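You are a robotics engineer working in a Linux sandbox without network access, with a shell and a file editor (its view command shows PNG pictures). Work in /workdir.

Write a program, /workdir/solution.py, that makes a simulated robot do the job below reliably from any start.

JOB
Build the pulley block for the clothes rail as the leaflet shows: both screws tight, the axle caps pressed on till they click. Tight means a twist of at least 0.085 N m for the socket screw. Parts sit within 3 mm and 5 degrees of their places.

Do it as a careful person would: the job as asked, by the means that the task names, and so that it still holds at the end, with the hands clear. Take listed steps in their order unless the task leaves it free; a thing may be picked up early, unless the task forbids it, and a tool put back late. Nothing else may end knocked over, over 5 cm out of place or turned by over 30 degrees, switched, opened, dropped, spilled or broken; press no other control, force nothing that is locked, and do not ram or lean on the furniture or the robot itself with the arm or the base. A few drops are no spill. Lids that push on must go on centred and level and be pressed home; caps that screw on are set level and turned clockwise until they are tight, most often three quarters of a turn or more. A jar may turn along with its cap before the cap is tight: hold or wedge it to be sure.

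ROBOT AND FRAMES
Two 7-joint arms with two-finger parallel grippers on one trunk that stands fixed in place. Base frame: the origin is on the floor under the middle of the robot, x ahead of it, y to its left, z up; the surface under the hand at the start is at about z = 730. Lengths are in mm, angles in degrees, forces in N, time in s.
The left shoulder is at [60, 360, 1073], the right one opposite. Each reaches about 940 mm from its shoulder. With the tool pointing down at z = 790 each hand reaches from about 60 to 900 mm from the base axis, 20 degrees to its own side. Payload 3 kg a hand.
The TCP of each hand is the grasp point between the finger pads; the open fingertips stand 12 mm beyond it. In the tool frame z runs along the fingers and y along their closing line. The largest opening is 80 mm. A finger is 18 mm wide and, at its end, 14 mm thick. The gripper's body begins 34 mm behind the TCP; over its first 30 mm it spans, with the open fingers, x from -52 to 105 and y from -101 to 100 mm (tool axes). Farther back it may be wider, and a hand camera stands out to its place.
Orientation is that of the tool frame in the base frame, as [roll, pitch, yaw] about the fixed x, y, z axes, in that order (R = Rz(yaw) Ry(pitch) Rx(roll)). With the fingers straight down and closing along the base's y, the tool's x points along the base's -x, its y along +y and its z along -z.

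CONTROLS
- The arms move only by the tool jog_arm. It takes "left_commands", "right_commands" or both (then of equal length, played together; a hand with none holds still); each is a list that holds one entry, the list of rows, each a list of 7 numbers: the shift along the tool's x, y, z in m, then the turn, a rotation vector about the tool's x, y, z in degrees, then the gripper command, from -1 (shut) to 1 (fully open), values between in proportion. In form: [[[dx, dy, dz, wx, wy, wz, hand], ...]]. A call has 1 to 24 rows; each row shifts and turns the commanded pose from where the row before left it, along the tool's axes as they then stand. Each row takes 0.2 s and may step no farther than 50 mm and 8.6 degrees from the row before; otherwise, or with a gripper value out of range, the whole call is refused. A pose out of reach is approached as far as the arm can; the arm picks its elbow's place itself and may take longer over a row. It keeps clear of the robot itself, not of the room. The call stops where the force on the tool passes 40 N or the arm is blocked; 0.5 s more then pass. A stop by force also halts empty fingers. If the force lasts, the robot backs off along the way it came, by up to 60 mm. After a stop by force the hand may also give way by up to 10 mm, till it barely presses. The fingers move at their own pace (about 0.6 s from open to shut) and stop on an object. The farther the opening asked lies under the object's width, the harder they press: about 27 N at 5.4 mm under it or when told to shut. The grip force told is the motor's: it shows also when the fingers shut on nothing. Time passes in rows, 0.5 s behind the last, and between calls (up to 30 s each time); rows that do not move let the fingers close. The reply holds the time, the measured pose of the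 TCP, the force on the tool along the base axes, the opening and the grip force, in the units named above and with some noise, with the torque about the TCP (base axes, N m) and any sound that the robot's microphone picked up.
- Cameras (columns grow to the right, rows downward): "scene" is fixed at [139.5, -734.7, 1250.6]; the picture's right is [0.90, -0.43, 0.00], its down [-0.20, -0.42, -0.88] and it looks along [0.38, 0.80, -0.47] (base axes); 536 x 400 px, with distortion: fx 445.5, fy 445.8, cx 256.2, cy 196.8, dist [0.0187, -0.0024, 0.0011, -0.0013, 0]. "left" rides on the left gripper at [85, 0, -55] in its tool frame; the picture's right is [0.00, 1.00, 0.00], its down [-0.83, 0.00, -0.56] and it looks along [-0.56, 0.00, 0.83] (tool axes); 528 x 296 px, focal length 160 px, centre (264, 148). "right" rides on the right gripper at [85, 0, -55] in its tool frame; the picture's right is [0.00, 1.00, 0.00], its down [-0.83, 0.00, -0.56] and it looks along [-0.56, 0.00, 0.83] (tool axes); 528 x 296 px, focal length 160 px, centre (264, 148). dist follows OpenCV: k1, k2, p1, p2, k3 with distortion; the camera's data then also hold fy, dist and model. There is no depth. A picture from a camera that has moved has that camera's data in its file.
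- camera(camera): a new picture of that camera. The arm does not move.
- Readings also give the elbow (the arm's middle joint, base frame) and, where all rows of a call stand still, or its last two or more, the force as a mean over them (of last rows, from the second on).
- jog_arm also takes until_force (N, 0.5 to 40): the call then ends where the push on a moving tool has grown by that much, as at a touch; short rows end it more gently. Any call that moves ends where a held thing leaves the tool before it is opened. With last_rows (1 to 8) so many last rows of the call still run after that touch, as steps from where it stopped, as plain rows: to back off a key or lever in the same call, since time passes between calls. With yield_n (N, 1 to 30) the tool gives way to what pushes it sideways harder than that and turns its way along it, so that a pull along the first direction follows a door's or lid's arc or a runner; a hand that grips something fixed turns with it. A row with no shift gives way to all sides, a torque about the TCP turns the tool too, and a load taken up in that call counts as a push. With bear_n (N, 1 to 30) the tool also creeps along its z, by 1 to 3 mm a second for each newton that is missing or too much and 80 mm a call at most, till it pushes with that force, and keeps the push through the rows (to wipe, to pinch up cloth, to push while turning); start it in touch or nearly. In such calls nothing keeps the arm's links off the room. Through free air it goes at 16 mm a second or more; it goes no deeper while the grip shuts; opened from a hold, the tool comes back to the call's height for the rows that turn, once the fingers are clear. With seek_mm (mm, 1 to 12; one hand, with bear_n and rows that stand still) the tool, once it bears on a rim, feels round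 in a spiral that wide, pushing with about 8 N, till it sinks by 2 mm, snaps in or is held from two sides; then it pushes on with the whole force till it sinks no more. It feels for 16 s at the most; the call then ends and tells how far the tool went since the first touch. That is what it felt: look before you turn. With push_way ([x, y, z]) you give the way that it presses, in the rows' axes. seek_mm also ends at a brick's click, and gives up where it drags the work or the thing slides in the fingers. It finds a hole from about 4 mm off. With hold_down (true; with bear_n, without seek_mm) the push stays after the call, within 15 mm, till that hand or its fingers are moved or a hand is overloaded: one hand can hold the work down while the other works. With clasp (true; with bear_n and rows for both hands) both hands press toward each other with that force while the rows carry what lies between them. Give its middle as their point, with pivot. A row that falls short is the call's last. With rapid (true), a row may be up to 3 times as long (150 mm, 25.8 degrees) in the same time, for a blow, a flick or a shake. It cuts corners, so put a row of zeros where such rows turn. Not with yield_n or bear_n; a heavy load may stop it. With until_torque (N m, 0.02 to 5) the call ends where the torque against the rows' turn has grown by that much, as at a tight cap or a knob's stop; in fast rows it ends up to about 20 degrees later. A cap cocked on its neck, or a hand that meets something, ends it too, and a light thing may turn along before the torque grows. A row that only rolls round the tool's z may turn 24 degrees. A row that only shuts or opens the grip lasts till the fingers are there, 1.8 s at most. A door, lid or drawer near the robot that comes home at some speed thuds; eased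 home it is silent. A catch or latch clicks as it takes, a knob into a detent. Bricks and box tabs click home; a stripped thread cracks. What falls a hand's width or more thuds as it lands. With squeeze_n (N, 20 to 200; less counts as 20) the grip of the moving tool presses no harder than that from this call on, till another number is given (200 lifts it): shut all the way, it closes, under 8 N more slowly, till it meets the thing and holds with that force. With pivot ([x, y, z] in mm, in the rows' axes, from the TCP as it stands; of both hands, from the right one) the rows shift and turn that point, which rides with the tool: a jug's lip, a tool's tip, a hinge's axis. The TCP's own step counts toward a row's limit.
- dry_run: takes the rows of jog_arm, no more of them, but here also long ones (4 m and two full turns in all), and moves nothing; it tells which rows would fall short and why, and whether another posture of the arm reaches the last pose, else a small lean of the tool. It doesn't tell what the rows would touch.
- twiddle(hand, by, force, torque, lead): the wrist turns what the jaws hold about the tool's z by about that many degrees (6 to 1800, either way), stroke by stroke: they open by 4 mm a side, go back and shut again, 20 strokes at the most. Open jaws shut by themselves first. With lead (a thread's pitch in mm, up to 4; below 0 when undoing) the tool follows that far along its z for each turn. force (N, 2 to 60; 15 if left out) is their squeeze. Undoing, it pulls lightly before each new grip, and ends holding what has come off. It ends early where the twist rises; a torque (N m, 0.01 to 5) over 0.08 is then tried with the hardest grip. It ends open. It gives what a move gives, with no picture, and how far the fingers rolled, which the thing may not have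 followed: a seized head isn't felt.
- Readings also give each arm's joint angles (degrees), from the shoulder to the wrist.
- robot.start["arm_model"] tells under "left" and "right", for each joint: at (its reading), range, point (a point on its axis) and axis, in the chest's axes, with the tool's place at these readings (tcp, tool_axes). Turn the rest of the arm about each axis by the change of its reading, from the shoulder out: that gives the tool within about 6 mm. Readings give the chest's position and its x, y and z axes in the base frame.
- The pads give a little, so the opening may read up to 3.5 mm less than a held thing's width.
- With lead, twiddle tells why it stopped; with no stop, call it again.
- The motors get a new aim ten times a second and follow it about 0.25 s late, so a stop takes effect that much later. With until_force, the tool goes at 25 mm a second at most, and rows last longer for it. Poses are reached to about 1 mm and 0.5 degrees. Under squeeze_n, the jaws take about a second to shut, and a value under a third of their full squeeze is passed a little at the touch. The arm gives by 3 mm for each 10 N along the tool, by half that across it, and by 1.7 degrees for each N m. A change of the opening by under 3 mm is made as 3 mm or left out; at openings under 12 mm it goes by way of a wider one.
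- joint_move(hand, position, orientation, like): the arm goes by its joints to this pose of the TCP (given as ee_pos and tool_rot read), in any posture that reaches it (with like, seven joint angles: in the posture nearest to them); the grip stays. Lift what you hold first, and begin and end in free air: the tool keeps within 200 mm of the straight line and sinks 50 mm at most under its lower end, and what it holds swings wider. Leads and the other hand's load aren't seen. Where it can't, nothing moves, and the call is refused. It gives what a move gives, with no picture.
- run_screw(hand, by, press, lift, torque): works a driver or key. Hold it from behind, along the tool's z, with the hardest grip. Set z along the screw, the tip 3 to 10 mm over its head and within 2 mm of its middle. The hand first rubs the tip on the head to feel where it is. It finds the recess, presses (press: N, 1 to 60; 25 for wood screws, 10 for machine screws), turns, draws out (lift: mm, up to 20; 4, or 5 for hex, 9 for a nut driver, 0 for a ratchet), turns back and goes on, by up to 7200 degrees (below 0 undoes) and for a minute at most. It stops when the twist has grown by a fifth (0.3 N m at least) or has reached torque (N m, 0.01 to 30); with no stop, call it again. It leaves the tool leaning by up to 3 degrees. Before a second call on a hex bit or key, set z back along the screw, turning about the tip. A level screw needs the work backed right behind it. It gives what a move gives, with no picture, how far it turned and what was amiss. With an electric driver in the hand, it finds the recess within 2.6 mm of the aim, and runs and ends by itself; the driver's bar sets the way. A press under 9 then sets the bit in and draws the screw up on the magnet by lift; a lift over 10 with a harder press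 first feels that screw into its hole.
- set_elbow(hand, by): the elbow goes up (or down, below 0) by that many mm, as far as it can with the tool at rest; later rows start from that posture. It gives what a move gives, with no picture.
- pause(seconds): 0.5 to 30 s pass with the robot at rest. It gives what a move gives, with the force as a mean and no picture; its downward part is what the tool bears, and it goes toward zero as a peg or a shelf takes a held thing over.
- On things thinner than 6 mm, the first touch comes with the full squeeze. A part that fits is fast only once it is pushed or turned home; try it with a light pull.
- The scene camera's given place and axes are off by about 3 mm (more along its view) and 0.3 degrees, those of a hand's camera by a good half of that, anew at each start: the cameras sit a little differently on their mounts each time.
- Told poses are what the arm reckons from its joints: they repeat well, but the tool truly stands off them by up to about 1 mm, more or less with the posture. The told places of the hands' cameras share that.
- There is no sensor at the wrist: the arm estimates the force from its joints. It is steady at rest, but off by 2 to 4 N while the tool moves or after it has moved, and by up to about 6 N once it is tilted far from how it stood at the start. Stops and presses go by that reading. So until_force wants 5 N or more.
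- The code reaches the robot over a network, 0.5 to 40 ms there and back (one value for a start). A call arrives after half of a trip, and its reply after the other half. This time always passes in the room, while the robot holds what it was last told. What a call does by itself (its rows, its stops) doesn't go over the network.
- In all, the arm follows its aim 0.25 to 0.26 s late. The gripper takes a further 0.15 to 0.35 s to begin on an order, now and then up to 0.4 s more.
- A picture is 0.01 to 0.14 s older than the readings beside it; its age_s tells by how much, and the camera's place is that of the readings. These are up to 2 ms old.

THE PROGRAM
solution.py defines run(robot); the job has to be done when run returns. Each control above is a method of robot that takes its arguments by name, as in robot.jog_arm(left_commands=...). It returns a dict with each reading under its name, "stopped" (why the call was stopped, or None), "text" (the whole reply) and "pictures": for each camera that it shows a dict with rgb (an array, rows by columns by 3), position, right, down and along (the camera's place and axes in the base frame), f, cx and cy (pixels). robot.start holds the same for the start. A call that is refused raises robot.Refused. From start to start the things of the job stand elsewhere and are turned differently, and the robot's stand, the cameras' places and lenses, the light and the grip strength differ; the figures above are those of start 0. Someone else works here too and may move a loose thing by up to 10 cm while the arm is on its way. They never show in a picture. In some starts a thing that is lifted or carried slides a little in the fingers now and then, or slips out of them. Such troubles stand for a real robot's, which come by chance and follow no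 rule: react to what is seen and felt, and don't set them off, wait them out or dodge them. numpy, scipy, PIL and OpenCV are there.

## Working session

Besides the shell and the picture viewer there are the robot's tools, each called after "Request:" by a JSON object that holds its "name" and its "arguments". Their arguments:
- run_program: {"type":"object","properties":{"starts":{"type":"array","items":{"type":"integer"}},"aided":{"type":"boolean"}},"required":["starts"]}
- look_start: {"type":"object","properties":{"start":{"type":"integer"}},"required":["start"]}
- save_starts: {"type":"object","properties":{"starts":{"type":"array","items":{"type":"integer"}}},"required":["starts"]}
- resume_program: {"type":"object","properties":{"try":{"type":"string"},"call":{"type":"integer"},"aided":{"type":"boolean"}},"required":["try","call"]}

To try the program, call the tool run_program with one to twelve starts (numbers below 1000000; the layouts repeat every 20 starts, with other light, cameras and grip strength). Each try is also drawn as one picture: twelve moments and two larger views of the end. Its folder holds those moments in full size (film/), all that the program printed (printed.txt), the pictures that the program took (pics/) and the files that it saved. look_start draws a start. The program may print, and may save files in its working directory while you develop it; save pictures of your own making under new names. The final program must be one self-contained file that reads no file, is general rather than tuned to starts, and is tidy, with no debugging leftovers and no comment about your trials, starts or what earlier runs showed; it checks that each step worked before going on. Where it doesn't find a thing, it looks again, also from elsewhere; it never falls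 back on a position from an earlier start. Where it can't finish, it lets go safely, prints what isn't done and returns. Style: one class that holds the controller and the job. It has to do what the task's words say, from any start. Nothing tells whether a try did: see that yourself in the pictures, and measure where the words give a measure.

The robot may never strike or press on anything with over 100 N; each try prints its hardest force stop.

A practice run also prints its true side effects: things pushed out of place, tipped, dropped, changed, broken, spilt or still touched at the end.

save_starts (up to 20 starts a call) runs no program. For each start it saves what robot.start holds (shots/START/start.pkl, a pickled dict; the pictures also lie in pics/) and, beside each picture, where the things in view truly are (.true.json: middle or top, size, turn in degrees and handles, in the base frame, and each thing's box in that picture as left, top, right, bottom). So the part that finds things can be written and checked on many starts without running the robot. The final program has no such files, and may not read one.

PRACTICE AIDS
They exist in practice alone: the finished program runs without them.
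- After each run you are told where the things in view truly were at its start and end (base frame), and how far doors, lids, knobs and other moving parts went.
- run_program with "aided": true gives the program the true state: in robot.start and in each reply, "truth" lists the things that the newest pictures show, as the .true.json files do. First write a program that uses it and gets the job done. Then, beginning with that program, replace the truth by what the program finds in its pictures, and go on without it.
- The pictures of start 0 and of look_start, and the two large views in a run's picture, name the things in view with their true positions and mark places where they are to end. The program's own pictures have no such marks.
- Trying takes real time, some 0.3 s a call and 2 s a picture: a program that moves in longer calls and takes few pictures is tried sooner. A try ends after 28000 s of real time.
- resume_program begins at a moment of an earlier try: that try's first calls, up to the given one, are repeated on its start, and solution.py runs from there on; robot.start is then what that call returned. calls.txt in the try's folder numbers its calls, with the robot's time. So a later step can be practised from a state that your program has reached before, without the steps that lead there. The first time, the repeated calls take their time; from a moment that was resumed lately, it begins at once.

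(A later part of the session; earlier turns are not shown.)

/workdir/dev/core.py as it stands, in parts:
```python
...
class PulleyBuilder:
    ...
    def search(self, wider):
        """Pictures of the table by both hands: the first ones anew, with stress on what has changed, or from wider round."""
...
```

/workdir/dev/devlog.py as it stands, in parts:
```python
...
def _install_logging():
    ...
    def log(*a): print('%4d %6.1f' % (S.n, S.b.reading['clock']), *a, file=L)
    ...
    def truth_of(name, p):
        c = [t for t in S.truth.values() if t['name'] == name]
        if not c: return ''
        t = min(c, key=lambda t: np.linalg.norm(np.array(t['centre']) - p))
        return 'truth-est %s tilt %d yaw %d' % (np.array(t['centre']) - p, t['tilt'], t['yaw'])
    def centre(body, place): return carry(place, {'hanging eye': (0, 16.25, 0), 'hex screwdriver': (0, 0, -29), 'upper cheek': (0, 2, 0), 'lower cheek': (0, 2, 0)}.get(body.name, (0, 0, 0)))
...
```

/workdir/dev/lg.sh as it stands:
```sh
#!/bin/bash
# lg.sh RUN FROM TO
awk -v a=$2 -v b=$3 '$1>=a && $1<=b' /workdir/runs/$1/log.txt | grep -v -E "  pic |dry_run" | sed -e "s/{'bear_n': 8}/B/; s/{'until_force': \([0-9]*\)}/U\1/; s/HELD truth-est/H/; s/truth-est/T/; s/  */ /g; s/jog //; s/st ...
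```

Request:
{"name": "run_program", "arguments": {"starts": [120,121,122,123,124,125,126,127,128,129,130,131], "aided": true}}

```text
start 120: the program ran to its end; ended at 387 s after 259 calls; force stops 0; side effects: none; picture: runs/019_start120/film.png
truly, at the start (base frame, mm): upper cheek middle [573.0, 1.0, 758.0], turned -90.0 degrees; axle middle [395.0, 165.0, 769.0], turned -90.0 degrees; flanged bush middle [277.0, 128.0, 751.0], turned 54.0 degrees; large sheave middle [606.0, 285.0, 749.0], turned -171.0 degrees; axle middle [450.0, 165.0, 769.0], turned -90.0 degrees; flanged bush middle [376.0, -12.0, 751.0], turned 100.0 degrees; small sheave middle [585.0, 192.0, 749.0], turned 137.0 degrees; hanging eye middle [471.0, 339.0, 741.0], turned -49.0 degrees; spacer middle [364.0, -314.0, 741.0], turned 142.0 degrees; axle cap middle [306.0, -115.0, 748.0], turned -177.0 degrees; socket screw middle [445.0, -165.0, 769.0], turned -90.0 degrees; axle cap middle [483.0, -209.0, 748.0], turned 33.0 degrees; socket screw middle [495.0, -165.0, 769.0], turned -90.0 degrees; hex screwdriver middle [540.0, -255.0, 815.0], turned -90.0 degrees; pulley leaflet middle [768.0, -39.0, 863.0], turned -86.0 degrees; lower cheek middle [475.0, 1.0, 748.0], turned -90.0 degrees
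truly, at the end (base frame, mm): upper cheek middle [475.0, 1.0, 778.0], turned -90.0 degrees; axle middle [475.0, -25.0, 769.0], turned -87.0 degrees; large sheave middle [476.0, 24.0, 763.0], turned 144.0 degrees; axle middle [475.0, 24.0, 769.0], turned -89.0 degrees; hanging eye middle [475.0, 87.0, 761.0], turned -90.0 degrees; spacer middle [475.0, -65.0, 761.0], turned 141.0 degrees; axle cap middle [306.0, -115.0, 748.0], turned -177.0 degrees; socket screw middle [445.0, -165.0, 769.0], turned -90.0 degrees; axle cap middle [483.0, -209.0, 748.0], turned 33.0 degrees; socket screw middle [482.0, -24.0, 788.0], turned -162.0 degrees; hex screwdriver middle [540.0, -255.0, 815.0], turned -90.0 degrees
drill hex screwdriver socket screw
Trying to insert a screw: DRILL the socket screw slipped
Trying to insert a screw: the hand finds no room at the socket screw
Trying to insert a screw: the hand finds no room at the socket screw
Trying to insert a screw: the hand finds no room at the socket screw
Not done: insert a screw; run a screw in; insert a screw; run a screw in; tighten a screw; tighten a screw; put the screwdriver back; set an axle cap on; press an axle cap home; set an axle cap on; press an axle cap home

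start 121: the program ran to its end; ended at 600 s after 362 calls; force stops 0; side effects: none; picture: runs/019_start121/film.png
truly, at the start (base frame, mm): upper cheek middle [573.0, 1.0, 758.0], turned -90.0 degrees; axle middle [395.0, 165.0, 769.0], turned -90.0 degrees; flanged bush middle [376.0, 312.0, 739.0], turned 107.0 degrees; large sheave middle [607.0, 289.0, 749.0], turned -106.0 degrees; axle middle [450.0, 165.0, 769.0], turned -90.0 degrees; flanged bush middle [302.0, 29.0, 751.0], turned -95.0 degrees; small sheave middle [524.0, 324.0, 737.0], turned -62.0 degrees; hanging eye middle [303.0, 122.0, 753.0], turned -144.0 degrees; spacer middle [305.0, -99.0, 753.0], turned 123.0 degrees; axle cap middle [381.0, -210.0, 748.0], turned 69.0 degrees; socket screw middle [445.0, -165.0, 769.0], turned -90.0 degrees; axle cap middle [461.0, -346.0, 736.0], turned -120.0 degrees; socket screw middle [495.0, -165.0, 769.0], turned -90.0 degrees; hex screwdriver middle [540.0, -255.0, 815.0], turned -90.0 degrees; lower cheek middle [475.0, 1.0, 748.0], turned -90.0 degrees; pulley board middle [445.0, 0.0, 760.0], turned -90.0 degrees
truly, at the end (base frame, mm): upper cheek middle [476.0, 1.0, 778.0], turned -89.0 degrees; axle middle [475.0, -26.0, 769.0], turned -78.0 degrees; large sheave middle [475.0, 24.0, 763.0], turned -151.0 degrees; axle middle [475.0, 24.0, 769.0], turned -87.0 degrees; small sheave middle [476.0, -26.0, 763.0], turned -60.0 degrees; hanging eye middle [475.0, 85.0, 761.0], turned -90.0 degrees; spacer middle [474.0, -66.0, 761.0], turned 133.0 degrees; axle cap middle [381.0, -210.0, 748.0], turned 69.0 degrees; socket screw middle [545.0, -74.0, 746.0], turned -101.0 degrees; axle cap middle [461.0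, -346.0, 736.0], turned -120.0 degrees; socket screw middle [475.0, 70.0, 767.0], turned 110.0 degrees; hex screwdriver middle [540.0, -255.0, 815.0], turned -90.0 degrees
drill socket screw axle cap
Trying to fit the flanged bush: the flanged bush slipped from the fingers
Trying to insert a screw: DRILL the socket screw slipped
Trying to insert a screw: the hand finds no room at the socket screw
Trying to insert a screw: the hand finds no room at the socket screw
Trying to insert a screw: the hand finds no room at the socket screw
Not done: insert a screw; run a screw in; tighten a screw; tighten a screw; put the screwdriver back; set an axle cap on; press an axle cap home; set an axle cap on; press an axle cap home

start 122: the program ran to its end; ended at 1080 s after 743 calls; force stops 0; side effects: none; picture: runs/019_start122/film.png
truly, at the start (base frame, mm): upper cheek middle [573.0, -49.0, 758.0], turned -90.0 degrees; axle middle [395.0, 115.0, 769.0], turned -90.0 degrees; flanged bush middle [274.0, 46.0, 751.0], turned -74.0 degrees; large sheave middle [568.0, 109.0, 749.0], turned 171.0 degrees; axle middle [450.0, 115.0, 769.0], turned -90.0 degrees; flanged bush middle [417.0, 182.0, 751.0], turned 142.0 degrees; small sheave middle [610.0, 182.0, 749.0], turned 125.0 degrees; hanging eye middle [298.0, -100.0, 753.0], turned 65.0 degrees; spacer middle [307.0, -291.0, 753.0], turned 124.0 degrees; axle cap middle [379.0, -403.0, 736.0], turned 23.0 degrees; socket screw middle [445.0, -215.0, 769.0], turned -90.0 degrees; axle cap middle [444.0, -391.0, 736.0], turned -114.0 degrees; socket screw middle [495.0, -215.0, 769.0], turned -90.0 degrees; hex screwdriver middle [540.0, -305.0, 815.0], turned -90.0 degrees; lower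 cheek middle [475.0, -49.0, 748.0], turned -90.0 degrees; pulley board middle [445.0, -50.0, 760.0], turned -90.0 degrees
truly, at the end (base frame, mm): upper cheek middle [475.0, -50.0, 778.0], turned -91.0 degrees; axle middle [475.0, -77.0, 769.0], turned -91.0 degrees; flanged bush middle [475.0, -26.0, 763.0], turned -90.0 degrees; large sheave middle [475.0, -27.0, 763.0], turned 140.0 degrees; axle middle [475.0, -27.0, 769.0], turned -91.0 degrees; flanged bush middle [474.0, -77.0, 763.0], turned 127.0 degrees; small sheave middle [475.0, -76.0, 763.0], turned 63.0 degrees; hanging eye middle [476.0, 35.0, 761.0], turned -91.0 degrees; spacer middle [474.0, -117.0, 761.0], turned 123.0 degrees; axle cap middle [379.0, -403.0, 736.0], turned 23.0 degrees; socket screw middle [474.0, -116.0, 767.0], turned 69.0 degrees; axle cap middle [444.0, -391.0, 736.0], turned -114.0 degrees; socket screw middle [476.0, 20.0, 767.0], turned 68.0 degrees; hex screwdriver middle [540.0, -305.0, 815.0], turned -90.0 degrees
drill axle cap flanged bush
Trying to fit the flanged bush: DRILL the flanged bush slipped
Trying to tighten a screw: the driver missed the socket
Trying to put the screwdriver back: the hex screwdriver is not in its seat
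Trying to put the screwdriver back: the hex screwdriver is not in its seat
Trying to put the screwdriver back: the hex screwdriver does not go into its seat
Trying to put the screwdriver back: the hex screwdriver does not go into its seat
Not done: put the screwdriver back; set an axle cap on; press an axle cap home; set an axle cap on; press an axle cap home

start 123: the program ran to its end; ended at 774 s after 457 calls; force stops 0; side effects: none; picture: runs/019_start123/film.png
truly, at the start (base frame, mm): upper cheek middle [573.0, 51.0, 758.0], turned -90.0 degrees; axle middle [395.0, 215.0, 769.0], turned -90.0 degrees; flanged bush middle [452.0, 392.0, 739.0], turned -77.0 degrees; large sheave middle [512.0, 306.0, 749.0], turned -34.0 degrees; axle middle [450.0, 215.0, 769.0], turned -90.0 degrees; flanged bush middle [296.0, 228.0, 751.0], turned 62.0 degrees; small sheave middle [593.0, 310.0, 749.0], turned -176.0 degrees; hanging eye middle [318.0, -23.0, 753.0], turned -77.0 degrees; spacer middle [352.0, -117.0, 753.0], turned 75.0 degrees; axle cap middle [491.0, -159.0, 748.0], turned -12.0 degrees; socket screw middle [445.0, -115.0, 769.0], turned -90.0 degrees; axle cap middle [308.0, -237.0, 748.0], turned -119.0 degrees; socket screw middle [495.0, -115.0, 769.0], turned -90.0 degrees; hex screwdriver middle [540.0, -205.0, 815.0], turned -90.0 degrees; pulley leaflet middle [783.0, 45.0, 863.0], turned -84.0 degrees; lower cheek middle [475.0, 51.0, 748.0], turned -90.0 degrees
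truly, at the end (base frame, mm): upper cheek middle [475.0, 50.0, 778.0], turned -91.0 degrees; axle middle [475.0, 24.0, 769.0], turned -82.0 degrees; large sheave middle [475.0, 74.0, 763.0], turned -41.0 degrees; hanging eye middle [477.0, 135.0, 761.0], turned -91.0 degrees; spacer middle [474.0, -16.0, 761.0], turned 70.0 degrees; axle cap middle [475.0, 74.0, 791.0], turned -18.0 degrees; socket screw middle [474.0, -16.0, 767.0], turned 78.0 degrees; axle cap middle [475.0, 24.0, 791.0], turned -120.0 degrees; socket screw middle [476.0, 120.0, 767.0], turned 87.0 degrees; hex screwdriver middle [539.0, -203.0, 815.0], turned -90.0 degrees
truly, parts that move: light switch rocker turns from -7 (shut) to 7 (open) degrees: 7 at the start, 7 to 7 on the way, 7 at the end
drill flanged bush axle cap
Trying to fit the flanged bush: DRILL the flanged bush slipped
Trying to fit the flanged bush: the flanged bush slipped from the fingers
Trying to fit the small sheave: the small sheave slipped from the fingers
Trying to fit the small sheave: the left hand did not get through
Trying to fit the small sheave: the small sheave slipped from the fingers
Trying to set an axle cap on: DRILL the axle cap slipped
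The pulley block is built.

start 124: the program ran to its end; ended at 568 s after 337 calls; force stops 0; side effects: none; picture: runs/019_start124/film.png
truly, at the start (base frame, mm): upper cheek middle [673.0, -99.0, 758.0], turned -90.0 degrees; axle middle [495.0, 65.0, 769.0], turned -90.0 degrees; flanged bush middle [424.0, 128.0, 751.0], turned 23.0 degrees; large sheave middle [598.0, 224.0, 737.0], turned -99.0 degrees; axle middle [550.0, 65.0, 769.0], turned -90.0 degrees; flanged bush middle [372.0, -65.0, 751.0], turned 38.0 degrees; small sheave middle [660.0, 33.0, 749.0], turned -130.0 degrees; hanging eye middle [452.0, -93.0, 753.0], turned 34.0 degrees; spacer middle [539.0, 213.0, 740.0], turned 0.0 degrees; axle cap middle [426.0, -318.0, 748.0], turned -143.0 degrees; socket screw middle [545.0, -265.0, 769.0], turned -90.0 degrees; axle cap middle [431.0, -236.0, 748.0], turned 12.0 degrees; socket screw middle [595.0, -265.0, 769.0], turned -90.0 degrees; hex screwdriver middle [640.0, -355.0, 815.0], turned -90.0 degrees; lower cheek middle [575.0, -99.0, 748.0], turned -90.0 degrees; pulley board middle [545.0, -100.0, 760.0], turned -90.0 degrees
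truly, at the end (base frame, mm): upper cheek middle [574.0, -98.0, 778.0], turned -89.0 degrees; axle middle [575.0, -125.0, 769.0], turned -69.0 degrees; large sheave middle [575.0, -76.0, 763.0], turned -84.0 degrees; axle middle [574.0, -75.0, 769.0], turned -90.0 degrees; small sheave middle [575.0, -125.0, 763.0], turned -131.0 degrees; hanging eye middle [575.0, -13.0, 761.0], turned -89.0 degrees; axle cap middle [426.0, -318.0, 748.0], turned -143.0 degrees; socket screw middle [545.0, -265.0, 769.0], turned -90.0 degrees; axle cap middle [431.0, -236.0, 748.0], turned 12.0 degrees; socket screw middle [579.0, -108.0, 788.0], turned -166.0 degrees; hex screwdriver middle [640.0, -355.0, 815.0], turned -90.0 degrees
drill socket screw spacer
Trying to fit the spacer: DRILL the spacer slipped
Trying to insert a screw: DRILL the socket screw slipped
Trying to insert a screw: the hand finds no room at the socket screw
Trying to insert a screw: the fingertips missed the socket screw
Trying to insert a screw: the fingertips missed the socket screw
Not done: insert a screw; run a screw in; insert a screw; run a screw in; tighten a screw; tighten a screw; put the screwdriver back; set an axle cap on; press an axle cap home; set an axle cap on; press an axle cap home

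start 125: the program ran to its end; ended at 575 s after 344 calls; force stops 0; side effects: none; picture: runs/019_start125/film.png
truly, at the start (base frame, mm): upper cheek middle [723.0, 51.0, 758.0], turned -90.0 degrees; axle middle [545.0, 215.0, 769.0], turned -90.0 degrees; flanged bush middle [441.0, 158.0, 751.0], turned -95.0 degrees; large sheave middle [697.0, 346.0, 747.0], turned 101.0 degrees; axle middle [600.0, 215.0, 769.0], turned -90.0 degrees; flanged bush middle [501.0, 369.0, 739.0], turned 2.0 degrees; small sheave middle [738.0, 181.0, 749.0], turned -108.0 degrees; hanging eye middle [607.0, -208.0, 753.0], turned 155.0 degrees; spacer middle [453.0, 286.0, 753.0], turned 47.0 degrees; axle cap middle [489.0, -233.0, 748.0], turned -86.0 degrees; socket screw middle [595.0, -115.0, 769.0], turned -90.0 degrees; axle cap middle [433.0, -18.0, 748.0], turned 48.0 degrees; socket screw middle [645.0, -115.0, 769.0], turned -90.0 degrees; hex screwdriver middle [690.0, -205.0, 815.0], turned -90.0 degrees; lower cheek middle [625.0, 51.0, 748.0], turned -90.0 degrees; pulley board middle [595.0, 50.0, 760.0], turned -90.0 degrees
truly, at the end (base frame, mm): upper cheek middle [625.0, 50.0, 778.0], turned -91.0 degrees; axle middle [625.0, 24.0, 769.0], turned -89.0 degrees; large sheave middle [626.0, 73.0, 763.0], turned 28.0 degrees; axle middle [625.0, 74.0, 769.0], turned -93.0 degrees; small sheave middle [625.0, 24.0, 763.0], turned -63.0 degrees; hanging eye middle [626.0, 135.0, 761.0], turned -91.0 degrees; spacer middle [624.0, -16.0, 761.0], turned 33.0 degrees; axle cap middle [489.0, -233.0, 748.0], turned -86.0 degrees; socket screw middle [619.0, -62.0, 749.0], turned 46.0 degrees; axle cap middle [433.0, -18.0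, 748.0], turned 48.0 degrees; socket screw middle [626.0, 120.0, 767.0], turned 88.0 degrees
drill hanging eye socket screw
Trying to fit the hanging eye: DRILL the hanging eye slipped
Trying to insert a screw: DRILL the socket screw slipped
Trying to insert a screw: the hand finds no room at the socket screw
Trying to insert a screw: the fingertips missed the socket screw
Trying to insert a screw: the fingertips missed the socket screw
Not done: insert a screw; run a screw in; tighten a screw; tighten a screw; put the screwdriver back; set an axle cap on; press an axle cap home; set an axle cap on; press an axle cap home

start 126: the program ran to its end; ended at 676 s after 388 calls; force stops 0; side effects: none; picture: runs/019_start126/film.png
truly, at the start (base frame, mm): upper cheek middle [623.0, 1.0, 758.0], turned -90.0 degrees; axle middle [445.0, 165.0, 769.0], turned -90.0 degrees; flanged bush middle [451.0, 84.0, 751.0], turned -167.0 degrees; large sheave middle [576.0, 271.0, 749.0], turned 47.0 degrees; axle middle [500.0, 165.0, 769.0], turned -90.0 degrees; flanged bush middle [462.0, 263.0, 751.0], turned -100.0 degrees; small sheave middle [666.0, 297.0, 747.0], turned 106.0 degrees; hanging eye middle [372.0, 62.0, 753.0], turned 139.0 degrees; spacer middle [332.0, -218.0, 753.0], turned 157.0 degrees; axle cap middle [400.0, -217.0, 748.0], turned 50.0 degrees; socket screw middle [495.0, -165.0, 769.0], turned -90.0 degrees; axle cap middle [352.0, -65.0, 748.0], turned -16.0 degrees; socket screw middle [545.0, -165.0, 769.0], turned -90.0 degrees; hex screwdriver middle [590.0, -255.0, 815.0], turned -90.0 degrees; lower cheek middle [525.0, 1.0, 748.0], turned -90.0 degrees; pulley board middle [495.0, 0.0, 760.0], turned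 -90.0 degrees
truly, at the end (base frame, mm): upper cheek middle [524.0, 2.0, 778.0], turned -91.0 degrees; axle middle [524.0, -25.0, 769.0], turned -79.0 degrees; flanged bush middle [525.0, 25.0, 763.0], turned -169.0 degrees; large sheave middle [525.0, 26.0, 763.0], turned 61.0 degrees; axle middle [525.0, 25.0, 769.0], turned -83.0 degrees; small sheave middle [524.0, -25.0, 763.0], turned 118.0 degrees; hanging eye middle [526.0, 87.0, 761.0], turned -91.0 degrees; spacer middle [524.0, -66.0, 761.0], turned 165.0 degrees; axle cap middle [400.0, -217.0, 748.0], turned 50.0 degrees; axle cap middle [352.0, -65.0, 748.0], turned -16.0 degrees; socket screw middle [526.0, 71.0, 767.0], turned 86.0 degrees
drill hex screwdriver large sheave
Trying to fit the large sheave: DRILL the large sheave slipped
Trying to tighten a screw: DRILL the hex screwdriver slipped
Trying to tighten a screw: the hex screwdriver is no longer where it was
Trying to tighten a screw: the hex screwdriver is no longer where it was
Trying to tighten a screw: the hex screwdriver is no longer where it was
Not done: tighten a screw; tighten a screw; put the screwdriver back; set an axle cap on; press an axle cap home; set an axle cap on; press an axle cap home

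start 127: the program ran to its end; ended at 416 s after 261 calls; force stops 0; side effects: none; picture: runs/019_start127/film.png
truly, at the start (base frame, mm): upper cheek middle [623.0, -49.0, 758.0], turned -90.0 degrees; axle middle [445.0, 115.0, 769.0], turned -90.0 degrees; flanged bush middle [358.0, 173.0, 751.0], turned 95.0 degrees; large sheave middle [587.0, 283.0, 737.0], turned 52.0 degrees; axle middle [500.0, 115.0, 769.0], turned -90.0 degrees; flanged bush middle [349.0, 93.0, 751.0], turned 91.0 degrees; small sheave middle [552.0, 115.0, 749.0], turned 18.0 degrees; hanging eye middle [387.0, 274.0, 741.0], turned 53.0 degrees; spacer middle [537.0, -282.0, 753.0], turned -38.0 degrees; axle cap middle [458.0, -120.0, 748.0], turned -139.0 degrees; socket screw middle [495.0, -215.0, 769.0], turned -90.0 degrees; axle cap middle [410.0, -155.0, 748.0], turned 44.0 degrees; socket screw middle [545.0, -215.0, 769.0], turned -90.0 degrees; hex screwdriver middle [590.0, -305.0, 815.0], turned -90.0 degrees; lower cheek middle [525.0, -49.0, 748.0], turned -90.0 degrees; pulley leaflet middle [828.0, -156.0, 863.0], turned -95.0 degrees
truly, at the end (base frame, mm): upper cheek middle [525.0, -48.0, 778.0], turned -90.0 degrees; axle middle [525.0, -76.0, 769.0], turned -92.0 degrees; large sheave middle [525.0, -26.0, 763.0], turned 52.0 degrees; axle middle [525.0, -26.0, 769.0], turned -88.0 degrees; small sheave middle [525.0, -76.0, 763.0], turned -26.0 degrees; hanging eye middle [524.0, 36.0, 761.0], turned -90.0 degrees; spacer middle [525.0, -116.0, 761.0], turned -63.0 degrees; axle cap middle [458.0, -120.0, 748.0], turned -139.0 degrees; socket screw middle [495.0, -215.0, 769.0], turned -90.0 degrees; axle cap middle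 [410.0, -155.0, 748.0], turned 44.0 degrees; socket screw middle [536.0, -14.0, 788.0], turned -28.0 degrees; hex screwdriver middle [590.0, -305.0, 815.0], turned -90.0 degrees
drill socket screw hex screwdriver
Trying to insert a screw: DRILL the socket screw slipped
Trying to insert a screw: the fingertips missed the socket screw
Trying to insert a screw: the fingertips missed the socket screw
Trying to insert a screw: the hand finds no room at the socket screw
Not done: insert a screw; run a screw in; insert a screw; run a screw in; tighten a screw; tighten a screw; put the screwdriver back; set an axle cap on; press an axle cap home; set an axle cap on; press an axle cap home

start 128: the program ran to its end; ended at 302 s after 169 calls; force stops 0; side effects: none; picture: runs/019_start128/film.png
truly, at the start (base frame, mm): upper cheek middle [623.0, 1.0, 758.0], turned -90.0 degrees; axle middle [445.0, 165.0, 769.0], turned -90.0 degrees; flanged bush middle [504.0, 330.0, 739.0], turned -61.0 degrees; large sheave middle [561.0, 166.0, 749.0], turned 93.0 degrees; axle middle [500.0, 165.0, 769.0], turned -90.0 degrees; flanged bush middle [532.0, 287.0, 751.0], turned 174.0 degrees; small sheave middle [672.0, 279.0, 749.0], turned 75.0 degrees; hanging eye middle [414.0, -226.0, 753.0], turned 85.0 degrees; spacer middle [364.0, -263.0, 753.0], turned -33.0 degrees; axle cap middle [343.0, -91.0, 748.0], turned -169.0 degrees; socket screw middle [495.0, -165.0, 769.0], turned -90.0 degrees; axle cap middle [462.0, -97.0, 748.0], turned -3.0 degrees; socket screw middle [545.0, -165.0, 769.0], turned -90.0 degrees; hex screwdriver middle [590.0, -255.0, 815.0], turned -90.0 degrees; pulley leaflet middle [831.0, -4.0, 863.0], turned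 -87.0 degrees; lower cheek middle [525.0, 1.0, 748.0], turned -90.0 degrees
truly, at the end (base frame, mm): upper cheek middle [623.0, 1.0, 758.0], turned -90.0 degrees; axle middle [445.0, 165.0, 769.0], turned -90.0 degrees; flanged bush middle [504.0, 330.0, 739.0], turned -61.0 degrees; large sheave middle [561.0, 166.0, 749.0], turned 93.0 degrees; axle middle [517.0, 67.0, 773.0], turned -90.0 degrees; flanged bush middle [532.0, 287.0, 751.0], turned 174.0 degrees; small sheave middle [672.0, 279.0, 749.0], turned 75.0 degrees; hanging eye middle [414.0, -226.0, 753.0], turned 85.0 degrees; spacer middle [364.0, -263.0, 753.0], turned -33.0 degrees; axle cap middle [343.0, -91.0, 748.0], turned -169.0 degrees; socket screw middle [495.0, -165.0, 769.0], turned -90.0 degrees; axle cap middle [462.0, -97.0, 748.0], turned -3.0 degrees; socket screw middle [545.0, -165.0, 769.0], turned -90.0 degrees; hex screwdriver middle [590.0, -255.0, 815.0], turned -90.0 degrees
drill axle cap axle
Trying to fit the axle: DRILL the axle slipped
Trying to fit the axle: the axle is no longer where it was
Trying to fit the axle: the fingers closed to 0 mm on the axle
Trying to fit the axle: the fingertips missed the axle
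Not done: fit the axle; fit the axle; fit the flanged bush; fit the flanged bush; fit the large sheave; fit the small sheave; fit the hanging eye; fit the spacer; fit the upper cheek; insert a screw; run a screw in; insert a screw; run a screw in; tighten a screw; tighten a screw; put the screwdriver back; set an axle cap on; press an axle cap home; set an axle cap on; press an axle cap home

start 129: the program ran to its end; ended at 168 s after 101 calls; force stops 0; side effects: none; picture: runs/019_start129/film.png
truly, at the start (base frame, mm): upper cheek middle [673.0, -99.0, 758.0], turned -90.0 degrees; axle middle [495.0, 65.0, 769.0], turned -90.0 degrees; flanged bush middle [405.0, 24.0, 751.0], turned -113.0 degrees; large sheave middle [637.0, 220.0, 737.0], turned -78.0 degrees; axle middle [550.0, 65.0, 769.0], turned -90.0 degrees; flanged bush middle [485.0, 24.0, 751.0], turned -46.0 degrees; small sheave middle [667.0, 145.0, 749.0], turned -3.0 degrees; hanging eye middle [484.0, -274.0, 753.0], turned 38.0 degrees; spacer middle [412.0, -311.0, 753.0], turned 46.0 degrees; axle cap middle [451.0, -426.0, 736.0], turned 18.0 degrees; socket screw middle [545.0, -265.0, 769.0], turned -90.0 degrees; axle cap middle [380.0, -142.0, 748.0], turned -10.0 degrees; socket screw middle [595.0, -265.0, 769.0], turned -90.0 degrees; hex screwdriver middle [640.0, -355.0, 815.0], turned -90.0 degrees; pulley leaflet middle [858.0, 20.0, 863.0], turned -87.0 degrees; lower cheek middle [575.0, -99.0, 748.0], turned -90.0 degrees
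truly, at the end (base frame, mm): upper cheek middle [673.0, -99.0, 758.0], turned -90.0 degrees; axle middle [615.0, -136.0, 754.0], turned 106.0 degrees; flanged bush middle [405.0, 24.0, 751.0], turned -113.0 degrees; large sheave middle [637.0, 220.0, 737.0], turned -78.0 degrees; axle middle [575.0, -76.0, 769.0], turned -89.0 degrees; flanged bush middle [485.0, 24.0, 751.0], turned -46.0 degrees; small sheave middle [667.0, 145.0, 749.0], turned -3.0 degrees; hanging eye middle [484.0, -274.0, 753.0], turned 38.0 degrees; spacer middle [412.0, -311.0, 753.0], turned 46.0 degrees; axle cap middle [451.0, -426.0, 736.0], turned 18.0 degrees; socket screw middle [545.0, -265.0, 769.0], turned -90.0 degrees; axle cap middle [380.0, -142.0, 748.0], turned -10.0 degrees; socket screw middle [595.0, -265.0, 769.0], turned -90.0 degrees; hex screwdriver middle [640.0, -355.0, 815.0], turned -90.0 degrees
drill spacer axle
Trying to fit the axle: DRILL the axle slipped
Trying to fit the axle: the axle is no longer where it was
Trying to fit the axle: the fingers closed to 0 mm on the axle
Trying to fit the axle: the axle is no longer where it was
Not done: fit the axle; fit the flanged bush; fit the flanged bush; fit the large sheave; fit the small sheave; fit the hanging eye; fit the spacer; fit the upper cheek; insert a screw; run a screw in; insert a screw; run a screw in; tighten a screw; tighten a screw; put the screwdriver back; set an axle cap on; press an axle cap home; set an axle cap on; press an axle cap home

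start 130: the program ran to its end; ended at 662 s after 378 calls; force stops 0; side effects: none; picture: runs/019_start130/film.png
truly, at the start (base frame, mm): upper cheek middle [723.0, -99.0, 758.0], turned -90.0 degrees; axle middle [545.0, 65.0, 769.0], turned -90.0 degrees; flanged bush middle [484.0, 70.0, 751.0], turned 48.0 degrees; large sheave middle [736.0, 140.0, 749.0], turned 104.0 degrees; axle middle [600.0, 65.0, 769.0], turned -90.0 degrees; flanged bush middle [484.0, 183.0, 751.0], turned -170.0 degrees; small sheave middle [650.0, 238.0, 737.0], turned 59.0 degrees; hanging eye middle [575.0, -223.0, 753.0], turned 14.0 degrees; spacer middle [538.0, -105.0, 753.0], turned 152.0 degrees; axle cap middle [556.0, -279.0, 748.0], turned 111.0 degrees; socket screw middle [595.0, -265.0, 769.0], turned -90.0 degrees; axle cap middle [618.0, -449.0, 736.0], turned -1.0 degrees; socket screw middle [645.0, -265.0, 769.0], turned -90.0 degrees; hex screwdriver middle [690.0, -355.0, 815.0], turned -90.0 degrees; lower cheek middle [625.0, -99.0, 748.0], turned -90.0 degrees; pulley board middle [595.0, -100.0, 760.0], turned -90.0 degrees
truly, at the end (base frame, mm): upper cheek middle [626.0, -98.0, 778.0], turned -90.0 degrees; axle middle [626.0, -125.0, 769.0], turned -123.0 degrees; flanged bush middle [626.0, -75.0, 763.0], turned 51.0 degrees; large sheave middle [626.0, -75.0, 763.0], turned 60.0 degrees; axle middle [626.0, -75.0, 769.0], turned -90.0 degrees; flanged bush middle [626.0, -125.0, 763.0], turned -171.0 degrees; small sheave middle [626.0, -125.0, 763.0], turned 59.0 degrees; hanging eye middle [626.0, -14.0, 761.0], turned -90.0 degrees; spacer middle [626.0, -165.0, 761.0], turned 147.0 degrees; axle cap middle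 [556.0, -279.0, 748.0], turned 111.0 degrees; socket screw middle [626.0, -165.0, 767.0], turned 99.0 degrees; axle cap middle [618.0, -449.0, 736.0], turned -1.0 degrees; socket screw middle [626.0, -29.0, 767.0], turned 102.0 degrees
drill axle hex screwdriver
Trying to fit the axle: DRILL the axle slipped
Trying to fit the axle: the axle is no longer where it was
Trying to fit the hanging eye: the hanging eye is no longer where it was
Trying to tighten a screw: DRILL the hex screwdriver slipped
Trying to tighten a screw: the hex screwdriver is no longer where it was
Trying to tighten a screw: the hex screwdriver is no longer where it was
Trying to tighten a screw: the hex screwdriver is no longer where it was
Not done: tighten a screw; tighten a screw; put the screwdriver back; set an axle cap on; press an axle cap home; set an axle cap on; press an axle cap home

start 131: the program ran to its end; ended at 272 s after 151 calls; force stops 0; side effects: none; picture: runs/019_start131/film.png
truly, at the start (base frame, mm): upper cheek middle [673.0, 1.0, 758.0], turned -90.0 degrees; axle middle [495.0, 165.0, 769.0], turned -90.0 degrees; flanged bush middle [390.0, 37.0, 751.0], turned -90.0 degrees; large sheave middle [641.0, 312.0, 744.0], turned -142.0 degrees; axle middle [550.0, 165.0, 769.0], turned -90.0 degrees; flanged bush middle [402.0, 160.0, 751.0], turned -24.0 degrees; small sheave middle [686.0, 226.0, 749.0], turned 158.0 degrees; hanging eye middle [497.0, -45.0, 753.0], turned -40.0 degrees; spacer middle [438.0, -273.0, 753.0], turned 135.0 degrees; axle cap middle [522.0, 45.0, 748.0], turned 129.0 degrees; socket screw middle [545.0, -165.0, 769.0], turned -90.0 degrees; axle cap middle [455.0, -137.0, 748.0], turned -125.0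 degrees; socket screw middle [595.0, -165.0, 769.0], turned -90.0 degrees; hex screwdriver middle [640.0, -255.0, 815.0], turned -90.0 degrees; lower cheek middle [575.0, 1.0, 748.0], turned -90.0 degrees; pulley leaflet middle [859.0, 19.0, 863.0], turned -94.0 degrees
truly, at the end (base frame, mm): upper cheek middle [673.0, 1.0, 758.0], turned -90.0 degrees; axle middle [576.0, -26.0, 769.0], turned -90.0 degrees; flanged bush middle [436.0, 40.0, 751.0], turned 168.0 degrees; large sheave middle [641.0, 312.0, 744.0], turned -142.0 degrees; axle middle [576.0, 30.0, 777.0], turned -92.0 degrees; flanged bush middle [402.0, 160.0, 751.0], turned -24.0 degrees; small sheave middle [686.0, 226.0, 749.0], turned 158.0 degrees; hanging eye middle [497.0, -45.0, 753.0], turned -40.0 degrees; spacer middle [438.0, -273.0, 753.0], turned 135.0 degrees; axle cap middle [522.0, 45.0, 748.0], turned 129.0 degrees; socket screw middle [545.0, -165.0, 769.0], turned -90.0 degrees; axle cap middle [455.0, -137.0, 748.0], turned -125.0 degrees; socket screw middle [595.0, -165.0, 769.0], turned -90.0 degrees; hex screwdriver middle [640.0, -255.0, 815.0], turned -90.0 degrees
drill flanged bush axle
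Trying to fit the axle: DRILL the axle slipped
Trying to fit the flanged bush: DRILL the flanged bush slipped
Trying to fit the flanged bush: the flanged bush does not go into its seat
Trying to fit the flanged bush: the flanged bush does not go into its seat
Trying to fit the flanged bush: the flanged bush does not go into its seat
Not done: fit the flanged bush; fit the flanged bush; fit the large sheave; fit the small sheave; fit the hanging eye; fit the spacer; fit the upper cheek; insert a screw; run a screw in; insert a screw; run a screw in; tighten a screw; tighten a screw; put the screwdriver back; set an axle cap on; press an axle cap home; set an axle cap on; press an axle cap home
```

```bash
cd /workdir
cat > dev/ins.py <<'E'
import sys,re,collections
R=collections.defaultdict(list)
for r in sys.argv[1:]:
    cur=None;name=None
    for l in open(f'/workdir/runs/{r}/log.txt'):
        if ' TAKE ' in l: name=' '.join(l.split('TAKE')[1].split()[1:])
        if ' INSERT ' in l: cur=[r[-2:]+':'];R[name].append(cur);continue
        if cur is not None:
            if 'seek_mm' in l: cur[0]+='S'
            elif 'until_force' in l and 'stopped' in l: cur[0]+='p'
            elif '  pic ' in l: cur[0]+='.'
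            elif 'SNAG' in l: cur[0]+='!';cur=None
            elif re.search(r' (CHECK_SEATED|FIND|FIT) ',l): cur=None
for k,v in R.items():
    easy=[c for c in v if c[0][3:] in('.p','.','.pp') and (len(c[0])<6 or k not in('axle','socket screw','hex screwdriver'))]
    print(k,len(easy),'easy;',' '.join(c[0] for c in v if c not in easy))
E
python3 dev/ins.py $(ls runs | grep ^019); grep -h " tip " runs/019*/log.txt | grep -v sight | sed -e 's/  */ /g; s/truth-est/T/; s/socket //; s/hex screw//; s/yaw.*//' | cut -d' ' -f5- | head -24
```

```text
axle 18 easy; 20:.pp 24:.pp 25:.pp 28:! 29:! 30:! 31:!
flanged bush 18 easy; 21:! 22:! 23:! 23:! 31:! 31:.ppSp! 31:.ppSp! 31:.ppSp!
large sheave 9 easy; 26:!
small sheave 8 easy; 23:! 23:! 24:.ppS
hanging eye 7 easy; 21:.ppS 25:! 27:.ppS
spacer 7 easy; 21:.ppS 30:.ppS
upper cheek 9 easy; 
socket screw 9 easy; 20:! 21:.ppp 21:! 24:! 25:! 27:!
hex screwdriver 3 easy; 22:.pppp.ppppppppp.pppppppppppppppppppp! 22:.pppp.ppppppppp.pppppppppppppppppppp! 22:.pppp.ppppppppp.pppppppp
axle cap 1 easy; 23:!
screw [ 0.2 -0.6] 0.50 slack inf lean 0.4 T [ 0.7 -0.8 -0.5] tilt 1 
screw [1.2 0.8] 0.53 slack inf lean 1.0 T [ 0.9 -0.2 0.4] tilt 1 
screw [0.8 0.2] 0.50 slack inf lean 0.1 T [-0.3 -0.4 -0.3] tilt 0 
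driver [0.2 1.2] 0.48 slack 2.5 lean 0.9 T [ 0.3 0.4 -0.2] tilt 0 
driver [0.2 0.2] 0.64 slack 2.5 lean 0.3 T [ 0. 0.2 -0.2] tilt 1 
driver [0.4 0.6] 0.61 slack 1 lean 0.3 T [-0.7 0. -0. ] tilt 1 
driver [ 0.8 -0.8] 0.58 slack inf lean 0.6 T [0.5 0.1 0.2] tilt 1 
driver [-4.8 0.2] 0.50 slack inf lean 0.1 T [0.8 2.8 0.7] tilt 2 
driver [-5.2 2.2] 0.52 slack inf lean 1.3 T [1.2 3.1 0.9] tilt 3 
driver [-5.2 -0.4] 0.55 slack 1 lean 2.9 T [0.9 1.4 0.2] tilt 3 
driver [-1.6 -0.8] 0.42 slack 1 lean 0.8 T [0. 1.4 0.5] tilt 1 
driver [3.2 0. ] 0.43 slack inf lean 0.2 T [1. 1.1 0.4] tilt 1 
driver [5.4 0. ] 0.47 slack 1 lean 3.0 T [1.2 3. 0.3] tilt 1 
driver [-4.2 -0.4] 0.55 slack 1 lean 2.2 T [0.4 1.2 0.2] tilt 2 
driver [-1.4 -1. ] 0.41 slack inf lean 0.7 T [ 0.5 1.2 -0. ] tilt 1 
driver [-1.2 0.4] 0.42 slack 1 lean 0.7 T [0.6 0.9 0.2] tilt 1 
driver [3.4 0.6] 0.46 slack 1 lean 2.2 T [ 0.5 2. -0.1] tilt 2 
screw [0. 0.2] 0.30 slack inf lean 0.1 T [ 0.6 -0.7 -0.6] tilt 1 
screw [-0.4 0. ] 0.57 slack inf lean 0.2 T [ 0.6 -0.7 -0.1] tilt 2 
driver [-0.2 -1. ] 0.38 slack 2.5 lean 0.5 T [-0.6 0.5 -0.1] tilt 1 
driver [-1. 0.8] 0.59 slack 2.5 lean 0.5 T [-0.1 -0.1 0.3] tilt 0 
driver [0.2 1.4] 0.51 slack inf lean 0.7 T [ 0.6 0.2 -0.1] tilt 0 
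screw [0.4 0. ] 0.52 slack inf lean 0.0 T [ 0.6 0.6 -0.2] tilt 1 
screw [ 0.8 -0.2] 0.61 slack inf lean 0.1 T [-0.6 -2. -0.3] tilt 1 
```

```bash
cd /workdir; n=$(grep " TIGHTEN" runs/019_start122/log.txt | head -1 | awk '{print $1}'); dev/lg.sh 019_start122 $((n+9)) $((n+125)) 130 | sed -e 's/F \[[^]]*\] //; s/hex screwdriver//' | grep -v -E "^ *[0-9]+ [0-9.]+ r 1 \[|SIGHT|host|ways" | awk '!/ B /||(NR%3==0)' | head -48
```

```text
 345 593.1 r 12 U7 [540.2 -304.8 859.3] [67.7 0.2 -0. ] w 40.0 
 346 594.4 r 2 [540.2 -304.9 859.3] [67.7 -0.4 -0. ] w 25.4 
 347 595.4 r 2 [540.2 -305.1 913.5] [67.7 -0.3 0.1] w 25.4 H [-0.1 0.1 -0.2] tilt 0 yaw -90 
 348 599.5 r 18 [489.1 20.8 919.9] [157.3 -0.3 -0.3] w 25.4 H [-0.2 -0. 0.4] tilt 0 yaw 0 
 349 604.0 r 20 U6 [489.4 20.9 897.2] [157.2 -0.2 -0.4] w 25.4 H [-0.6 -1.1 0.1] tilt 0 yaw 0 
 351 606.0 r 4 [474.9 20.2 923.5] [157.7 -0.3 0.2] w 25.4 H [0.2 -0. -0.2] tilt 0 yaw 0 
 352 606.0 tip  [0.2 1.2] 0.48 slack 2.5 lean 0.9 T [0.3 0.4 -0.2] tilt 0 yaw 0
 354 608.4 r 5 [475.2 18.8 911.7] [145. -0.3 -0.6] w 25.4 H [-0.2 0.2 0.6] tilt 0 yaw -13 
 355 611.8 r 14 U6 [475.7 19.3 902.1] [144.5 -0.3 -0.6] w 25.4 H [0.3 -0.3 0.2] tilt 0 yaw -13 STOP
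 358 616.3 r 5 B [475.7 19.3 899.5] [109.3 -0.4 -0.4] w 25.4 H [0.5 -0.3 -0.2] tilt 0 yaw -48 
 360 618.8 r 2 [475.8 19.2 899.4] [102.2 -0.5 -0.3] w 25.4 H [0.5 -0.3 -0.1] tilt 0 yaw -55 
 360 618.8 TIGHTEN right (0, -65, 772.5)
 362 622.0 r 10 [489.3 -115.6 919.2] [145.6 -0.5 -0.6] w 25.4 H [-0.2 -0.5 0.1] tilt 0 yaw -12 
 363 626.9 r 20 U6 [489.8 -115. 897.3] [145.5 -0.5 -0.6] w 25.4 H [-0.7 -0.1 -0. ] tilt 0 yaw -12 STOP
 365 628.9 r 4 [474.8 -116.2 923.5] [145.5 -0.1 -0.7] w 25.4 H [0. 0.2 -0.2] tilt 1 yaw -12 
 366 628.9 tip  [0.2 0.2] 0.64 slack 2.5 lean 0.3 T [0. 0.2 -0.2] tilt 1 yaw -12
 368 631.3 r 5 [473.7 -118.3 911.4] [133.2 -0.1 -0.7] w 25.4 H [0.1 0.4 -0.1] tilt 1 yaw -24 
 369 634.4 r 14 U6 [473.5 -118. 903. ] [133.2 -0.1 -0.7] w 25.4 H [0.3 0.1 0.3] tilt 1 yaw -24 STOP
 372 638.9 r 5 B [474.6 -117.3 903. ] [96.9 -0.4 -1. ] w 25.4 H [0.1 0.2 0.3] tilt 1 yaw -61 
 375 643.4 r 5 B [474.5 -117.5 903. ] [61.1 -0.5 -0.9] w 25.4 H [0.2 -0.5 0.3] tilt 1 yaw -96 
 377 646.5 SNAG RuntimeError('the driver missed the socket')
 377 646.5 TIGHTEN right (0, -65, 772.5)
 379 652.1 r 21 [489.5 -116.1 919.1] [145.5 -0.7 -0.5] w 25.4 H [-0.2 -0. 0.2] tilt 1 yaw -12 
 380 656.9 r 20 U6 [489.3 -115.7 897.3] [145.5 -0.6 -0.6] w 25.4 H [-0.1 -0.4 -0. ] tilt 1 yaw -12 STOP
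 382 658.9 r 4 [474.8 -116.3 923.3] [145.5 -0.6 -0.8] w 25.4 H [-0.7 0. -0. ] tilt 1 yaw -12 
 383 658.9 tip  [0.4 0.6] 0.61 slack 1 lean 0.3 T [-0.7 0. -0. ] tilt 1 yaw -12
 385 661.3 r 5 [473.4 -117.2 911.1] [133.2 -0.1 -0.9] w 25.4 H [0.3 0.1 0.2] tilt 1 yaw -24 
 386 664.5 r 13 U6 [473.8 -117. 901.8] [132.9 -0.4 -0.8] w 25.4 H [0.1 -0.2 0.5] tilt 1 yaw -25 STOP
 388 667.5 r 5 B [474. -116.5 899.6] [109.8 -0.4 -0.4] w 25.4 H [0.2 -0.5 -0.3] tilt 0 yaw -48 
 390 670.0 r 2 [474.3 -116.8 899.5] [102.8 -0.6 -0.3] w 25.4 H [-0. -0.4 -0.2] tilt 0 yaw -55 
 390 670.0 RETURN_DRIVER right
 390 670.0 INSERT right 
 392 673.4 r 11 [540. -305.1 924.1] [67.4 -0.5 -0.8] w 25.4 H [0.8 0. 0.2] tilt 1 yaw -90 
 393 673.4 tip  [0.8 -0.8] 0.58 slack inf lean 0.6 T [0.5 0.1 0.2] tilt 1 yaw -90
 396 680.3 r 24 U5 [540.2 -304.5 890.1] [67.4 -0.5 -0.3] w 25.4 H [0.7 -0.6 0.2] tilt 0 yaw -90 
 397 685.6 r 24 U5 [540.9 -304.6 866.3] [67.4 -0.4 -0.2] w 25.4 H [0.1 -0.5 0. ] tilt 0 yaw -90 
 398 688.1 r 9 U5 [540.3 -304.3 859.2] [67.4 -0.5 -0.3] w 25.4 H [-0.4 0.2 0.1] tilt 0 yaw -90 STOP
 399 689.5 r 2 [540.3 -304.3 859.2] [67.4 -0.5 -0.3] w 35.4 
 399 689.5 CHECK_SEATED right  (65, -254, 844)
 400 690.4 r 2 [540.4 -304.7 906.1] [67.4 -0.5 -0.3] w 35.4 
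 401 691.5 r 3 [540.3 -304.7 905.9] [67.4 -0.5 -0.3] w 35.4 
 402 691.5 confirm 1  [538.1 -309.1 814.4] moved [-2. -4.3 -0.6] share 0.50 merit 3.5 T [0.9 2.1 0.6] tilt 2 yaw -9
 402 691.5 FIND right 
 404 693.6 r 4 [554.3 -271.5 933.5] [66.8 0.1 -0.2] w 35.4 
 406 696.6 r 12 [575.5 -309.2 933.5] [-8.2 0. -0.2] w 35.4 
 407 696.6 confirm 2  [538.1 -309.3 814.7] moved [-2. -4.6 -0.3] share 0.44 merit 3.2 T [0.9 2.3 0.3] tilt 2 yaw -9
 407 696.6 confirm 2  [538.1 -309.3 814.7] moved [-2. -4.6 -0.3] share 0.44 merit 3.2 T [0.9 2.3 0.3] tilt 2 yaw -9
 407 696.6 recognise 2  [565.3 -271.8 783. ] moved lean 64 share 0.19 merit -2.3 [(64, -2.5), (62, -3.0), (67, -3.4
```

```bash
cd /workdir; cat > dev/dr.sh <<'E'
#!/bin/bash
# dr.sh RUN NAME LINES : log after the drop of NAME
n=$(grep -E "DROP $2|$2 slipped" /workdir/runs/$1/log.txt | head -1 | awk '{print $1}')
/workdir/dev/lg.sh $1 $n 9999 400 | grep -E "recognise|confirm|SNAG|ways|DRAG|SEARCH|SET_DOWN|INSERT" | sed -e "s/$2//; s/moved \[[^]]*\]//; s/moved//; s/\[(.*)\] T/T/; s/RuntimeError//; s/recognise/rec/; s/confirm/con/; s/share //; s/merit //; s/  */ /g" | cut -d' ' -f2,4- | awk '!(/^[0-9]+ rec/ && / 0\.[0-2][0-9] -?[0-9]/)' | cut -c1-110 | head -${3:-12}
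E
chmod +x dev/dr.sh; for s in 120 121 125; do echo == $s; dev/dr.sh 019_start$s "socket screw" 9; done; for s in 128 129 131; do echo == $s; dev/dr.sh 019_start$s "axle" 9; done;  for s in 126 130; do echo == $s; dev/dr.sh 019_start$s "hex screwdriver" 9; done
```

```text
== 120
222 SNAG ('DRILL the slipped')
226 rec 2 [481. -19.2 788. ] lean 87 0.39 1.6 T [1. -4.8 -0. ] tilt 86 yaw -162
226 rec 2 [671.2 145. 790.9] lean 40 0.37 0.7 T [-189.2 -169. -2.9] tilt 86 yaw -162
226 rec 2 [257.6 15.5 743.3] lean 87 0.62 4.0 T [224.4 -39.5 44.7] tilt 86 yaw -162
226 rec 2 [668.5 103.2 797.1] lean 87 0.46 1.6 T [-186.5 -127.2 -9.1] tilt 86 yaw -162
230 SEARCH right 
245 rec 2 [465.1 -78.3 774.3] lean 120 0.39 0.8 T [16.9 54.3 13.7] tilt 86 yaw -162
245 rec 2 [576.2 289.3 754.3] lean 75 0.33 0.4 T [-94.2 -313.3 33.7] tilt 86 yaw -162
245 rec 2 [500.2 -63.2 757.4] lean 108 0.44 0.7 T [-18.2 39.2 30.6] tilt 86 yaw -162
== 121
287 SNAG ('DRILL the slipped')
291 con 2 [476.8 -67.1 772.5] 0.24 -0.8 T [68.2 -6.9 -26.5] tilt 87 yaw -101
291 SEARCH right 
306 rec 2 [461.3 -75.4 767.3] lean 123 0.37 0.5 T [83.7 1.4 -21.3] tilt 87 yaw -101
306 rec 2 [466.2 -73.1 780.9] lean 108 0.36 0.6 T [78.8 -0.9 -34.9] tilt 87 yaw -101
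306 rec 2 [532.3 -217.7 746. ] lean 87 0.35 0.5 T [12.7 143.7 -0. ] tilt 87 yaw -101
312 con 2 [475.1 -68.1 772.5] 0.24 -0.8 T [69.9 -5.9 -26.5] tilt 87 yaw -101
312 rec 2 [458.2 -72.8 765.6] lean 121 0.31 0.1 T [86.8 -1.2 -19.6] tilt 87 yaw -101
316 rec 2 [533.9 -212.8 746. ] lean 87 0.38 1.3 T [11.1 138.8 -0. ] tilt 87 yaw -101
== 125
325 SNAG ('DRILL the slipped')
329 con 2 [626.6 -11. 772.7] 0.30 0.0 T [-8.6 -23. 34.3] tilt 0 yaw -90
329 rec 2 [619.5 -34.3 752.6] lean 106 0.57 2.5 T [-1.5 0.3 54.4] tilt 0 yaw -90
329 ways 0 []
329 DRAG right 
329 SNAG ('the hand finds no room at the ')
333 con 2 [628.9 -17.8 772.8] 0.25 -0.7 T [-10.9 -16.2 34.2] tilt 0 yaw -90
333 rec 2 [620.4 -35.6 756.8] lean 58 0.45 1.9 T [-2.4 1.6 50.2] tilt 0 yaw -90
333 ways 0 []
== 128
41 SNAG ('DRILL the slipped')
45 con 2 [523.5 25.9 769.1] 0.10 -2.9 T [-6.5 41.1 3.9] tilt 0 yaw -90
45 rec 2 [514.2 41.9 758.7] lean 90 0.31 0.2 T [2.8 25.1 14.3] tilt 0 yaw -90
45 rec 2 [322.7 174.8 755.1] lean 75 0.47 1.9 T [122.3 -9.8 13.9] tilt 0 yaw -90
49 rec 2 [312.4 164.8 758.6] lean 77 0.33 0.5 T [132.6 0.2 10.4] tilt 0 yaw -90
49 SEARCH left 
64 rec 2 [516.6 64. 771.3] lean 56 0.41 1.2 T [0.4 3. 1.7] tilt 0 yaw -90
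64 rec 2 [726.3 158.1 797.2] lean 62 0.41 1.1 T [-209.3 -91.1 -24.2] tilt 0 yaw -90
64 rec 2 [561.9 160.5 758.4] lean 58 0.35 0.5 T [-44.9 -93.5 14.6] tilt 0 yaw -90
== 129
62 SNAG ('DRILL the slipped')
68 con 2 [572.8 -128.6 768.7] 0.45 2.2 T [25.2 7.6 -9.7] tilt 90 yaw -85
68 rec 2 [584.8 -122. 759.3] lean 90 0.44 2.5 T [13.2 1. -0.3] tilt 90 yaw -85
71 con 1 [587.8 -119.7 759.3] lean 90 0.29 -0.1 T [10.2 -1.3 -0.3] tilt 90 yaw -85
71 SNAG ('the is no longer where it was')
75 con 2 [573.6 -122.8 769. ] 0.18 -1.8 T [24.4 1.8 -10. ] tilt 90 yaw -85
75 rec 2 [594.7 -118.7 751.8] lean 73 0.58 4.4 T [3.3 -2.3 7.2] tilt 90 yaw -85
75 ways 0 []
75 DRAG right 
== 131
41 SNAG ('DRILL the slipped')
45 con 2 [574.4 25.4 768.9] 0.43 2.0 T [1.6 4.6 8.1] tilt 0 yaw -90
45 rec 2 [576. 34.9 758.9] lean 90 0.33 0.5 T [-0. -4.9 18.1] tilt 0 yaw -90
49 con 2 [494.8 165.8 768.9] 0.48 2.4 T [0.2 -0.8 0.1] tilt 0 yaw -90
49 rec 2 [488.4 158.5 750.7] lean 77 0.39 0.9 T [6.6 6.5 18.3] tilt 0 yaw -90
52 con 1 [494.9 165.1 768.8] 0.68 3.8 T [0.1 -0.1 0.2] tilt 0 yaw -90
54 ways 800 ('cost 0', ([-74.9, -0. , 0. ]), ([-74.9, -0. , 0. ]), 'lean 0')
54 INSERT left 
64 con 1 [575.8 -25.2 768.9] 0.78 5.0 T [0.2 -0.8 0.1] tilt 0 yaw -90
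== 126
344 SNAG ('DRILL the slipped')
348 rec 2 [429.7 24.4 755. ] lean 86 0.58 6.0 T [50.3 35.6 22. ] tilt 111 yaw -11
352 rec 2 [479.1 61.7 778. ] lean 112 0.57 7.4 T [0.9 -1.7 -1. ] tilt 111 yaw -11
355 con 1 [481.8 63.9 778.6] lean 112 0.60 5.8 T [-1.8 -3.9 -1.6] tilt 111 yaw -11
355 SNAG ('the is no longer where it was')
360 rec 2 [479.7 62.2 778.4] lean 111 0.60 7.8 T [0.3 -2.2 -1.4] tilt 111 yaw -11
363 con 1 [478.9 61.5 778.7] lean 111 0.63 6.3 T [1.1 -1.5 -1.7] tilt 111 yaw -11
363 con 3 [479.7 62.1 778.6] lean 111 0.60 10.5 T [0.3 -2.1 -1.6] tilt 111 yaw -11
365 ways 18 ('cost 4', ([37.3, -0.8, 0.7]), ([185.7, 20. , 0. ]), 'lean 90')
== 130
349 SNAG ('DRILL the slipped')
353 rec 2 [718.7 -229.5 754.7] lean 86 0.55 6.9 T [-1.7 -0.5 0.3] tilt 90 yaw 25
357 rec 2 [718. -229.2 754.9] lean 86 0.54 6.6 T [-1. -0.8 0.1] tilt 90 yaw 25
357 ways 0 []
360 con 1 [719.4 -233.1 755.9] lean 86 0.44 2.8 T [-2.4 3.1 -0.9] tilt 90 yaw 25
360 SNAG ('the is no longer where it was')
365 rec 2 [718.4 -229.4 755.3] lean 86 0.57 7.5 T [-1.4 -0.6 -0.3] tilt 90 yaw 25
365 ways 0 []
368 con 1 [719.3 -233.2 756.1] lean 86 0.46 3.3 T [-2.3 3.2 -1.1] tilt 90 yaw 25
```

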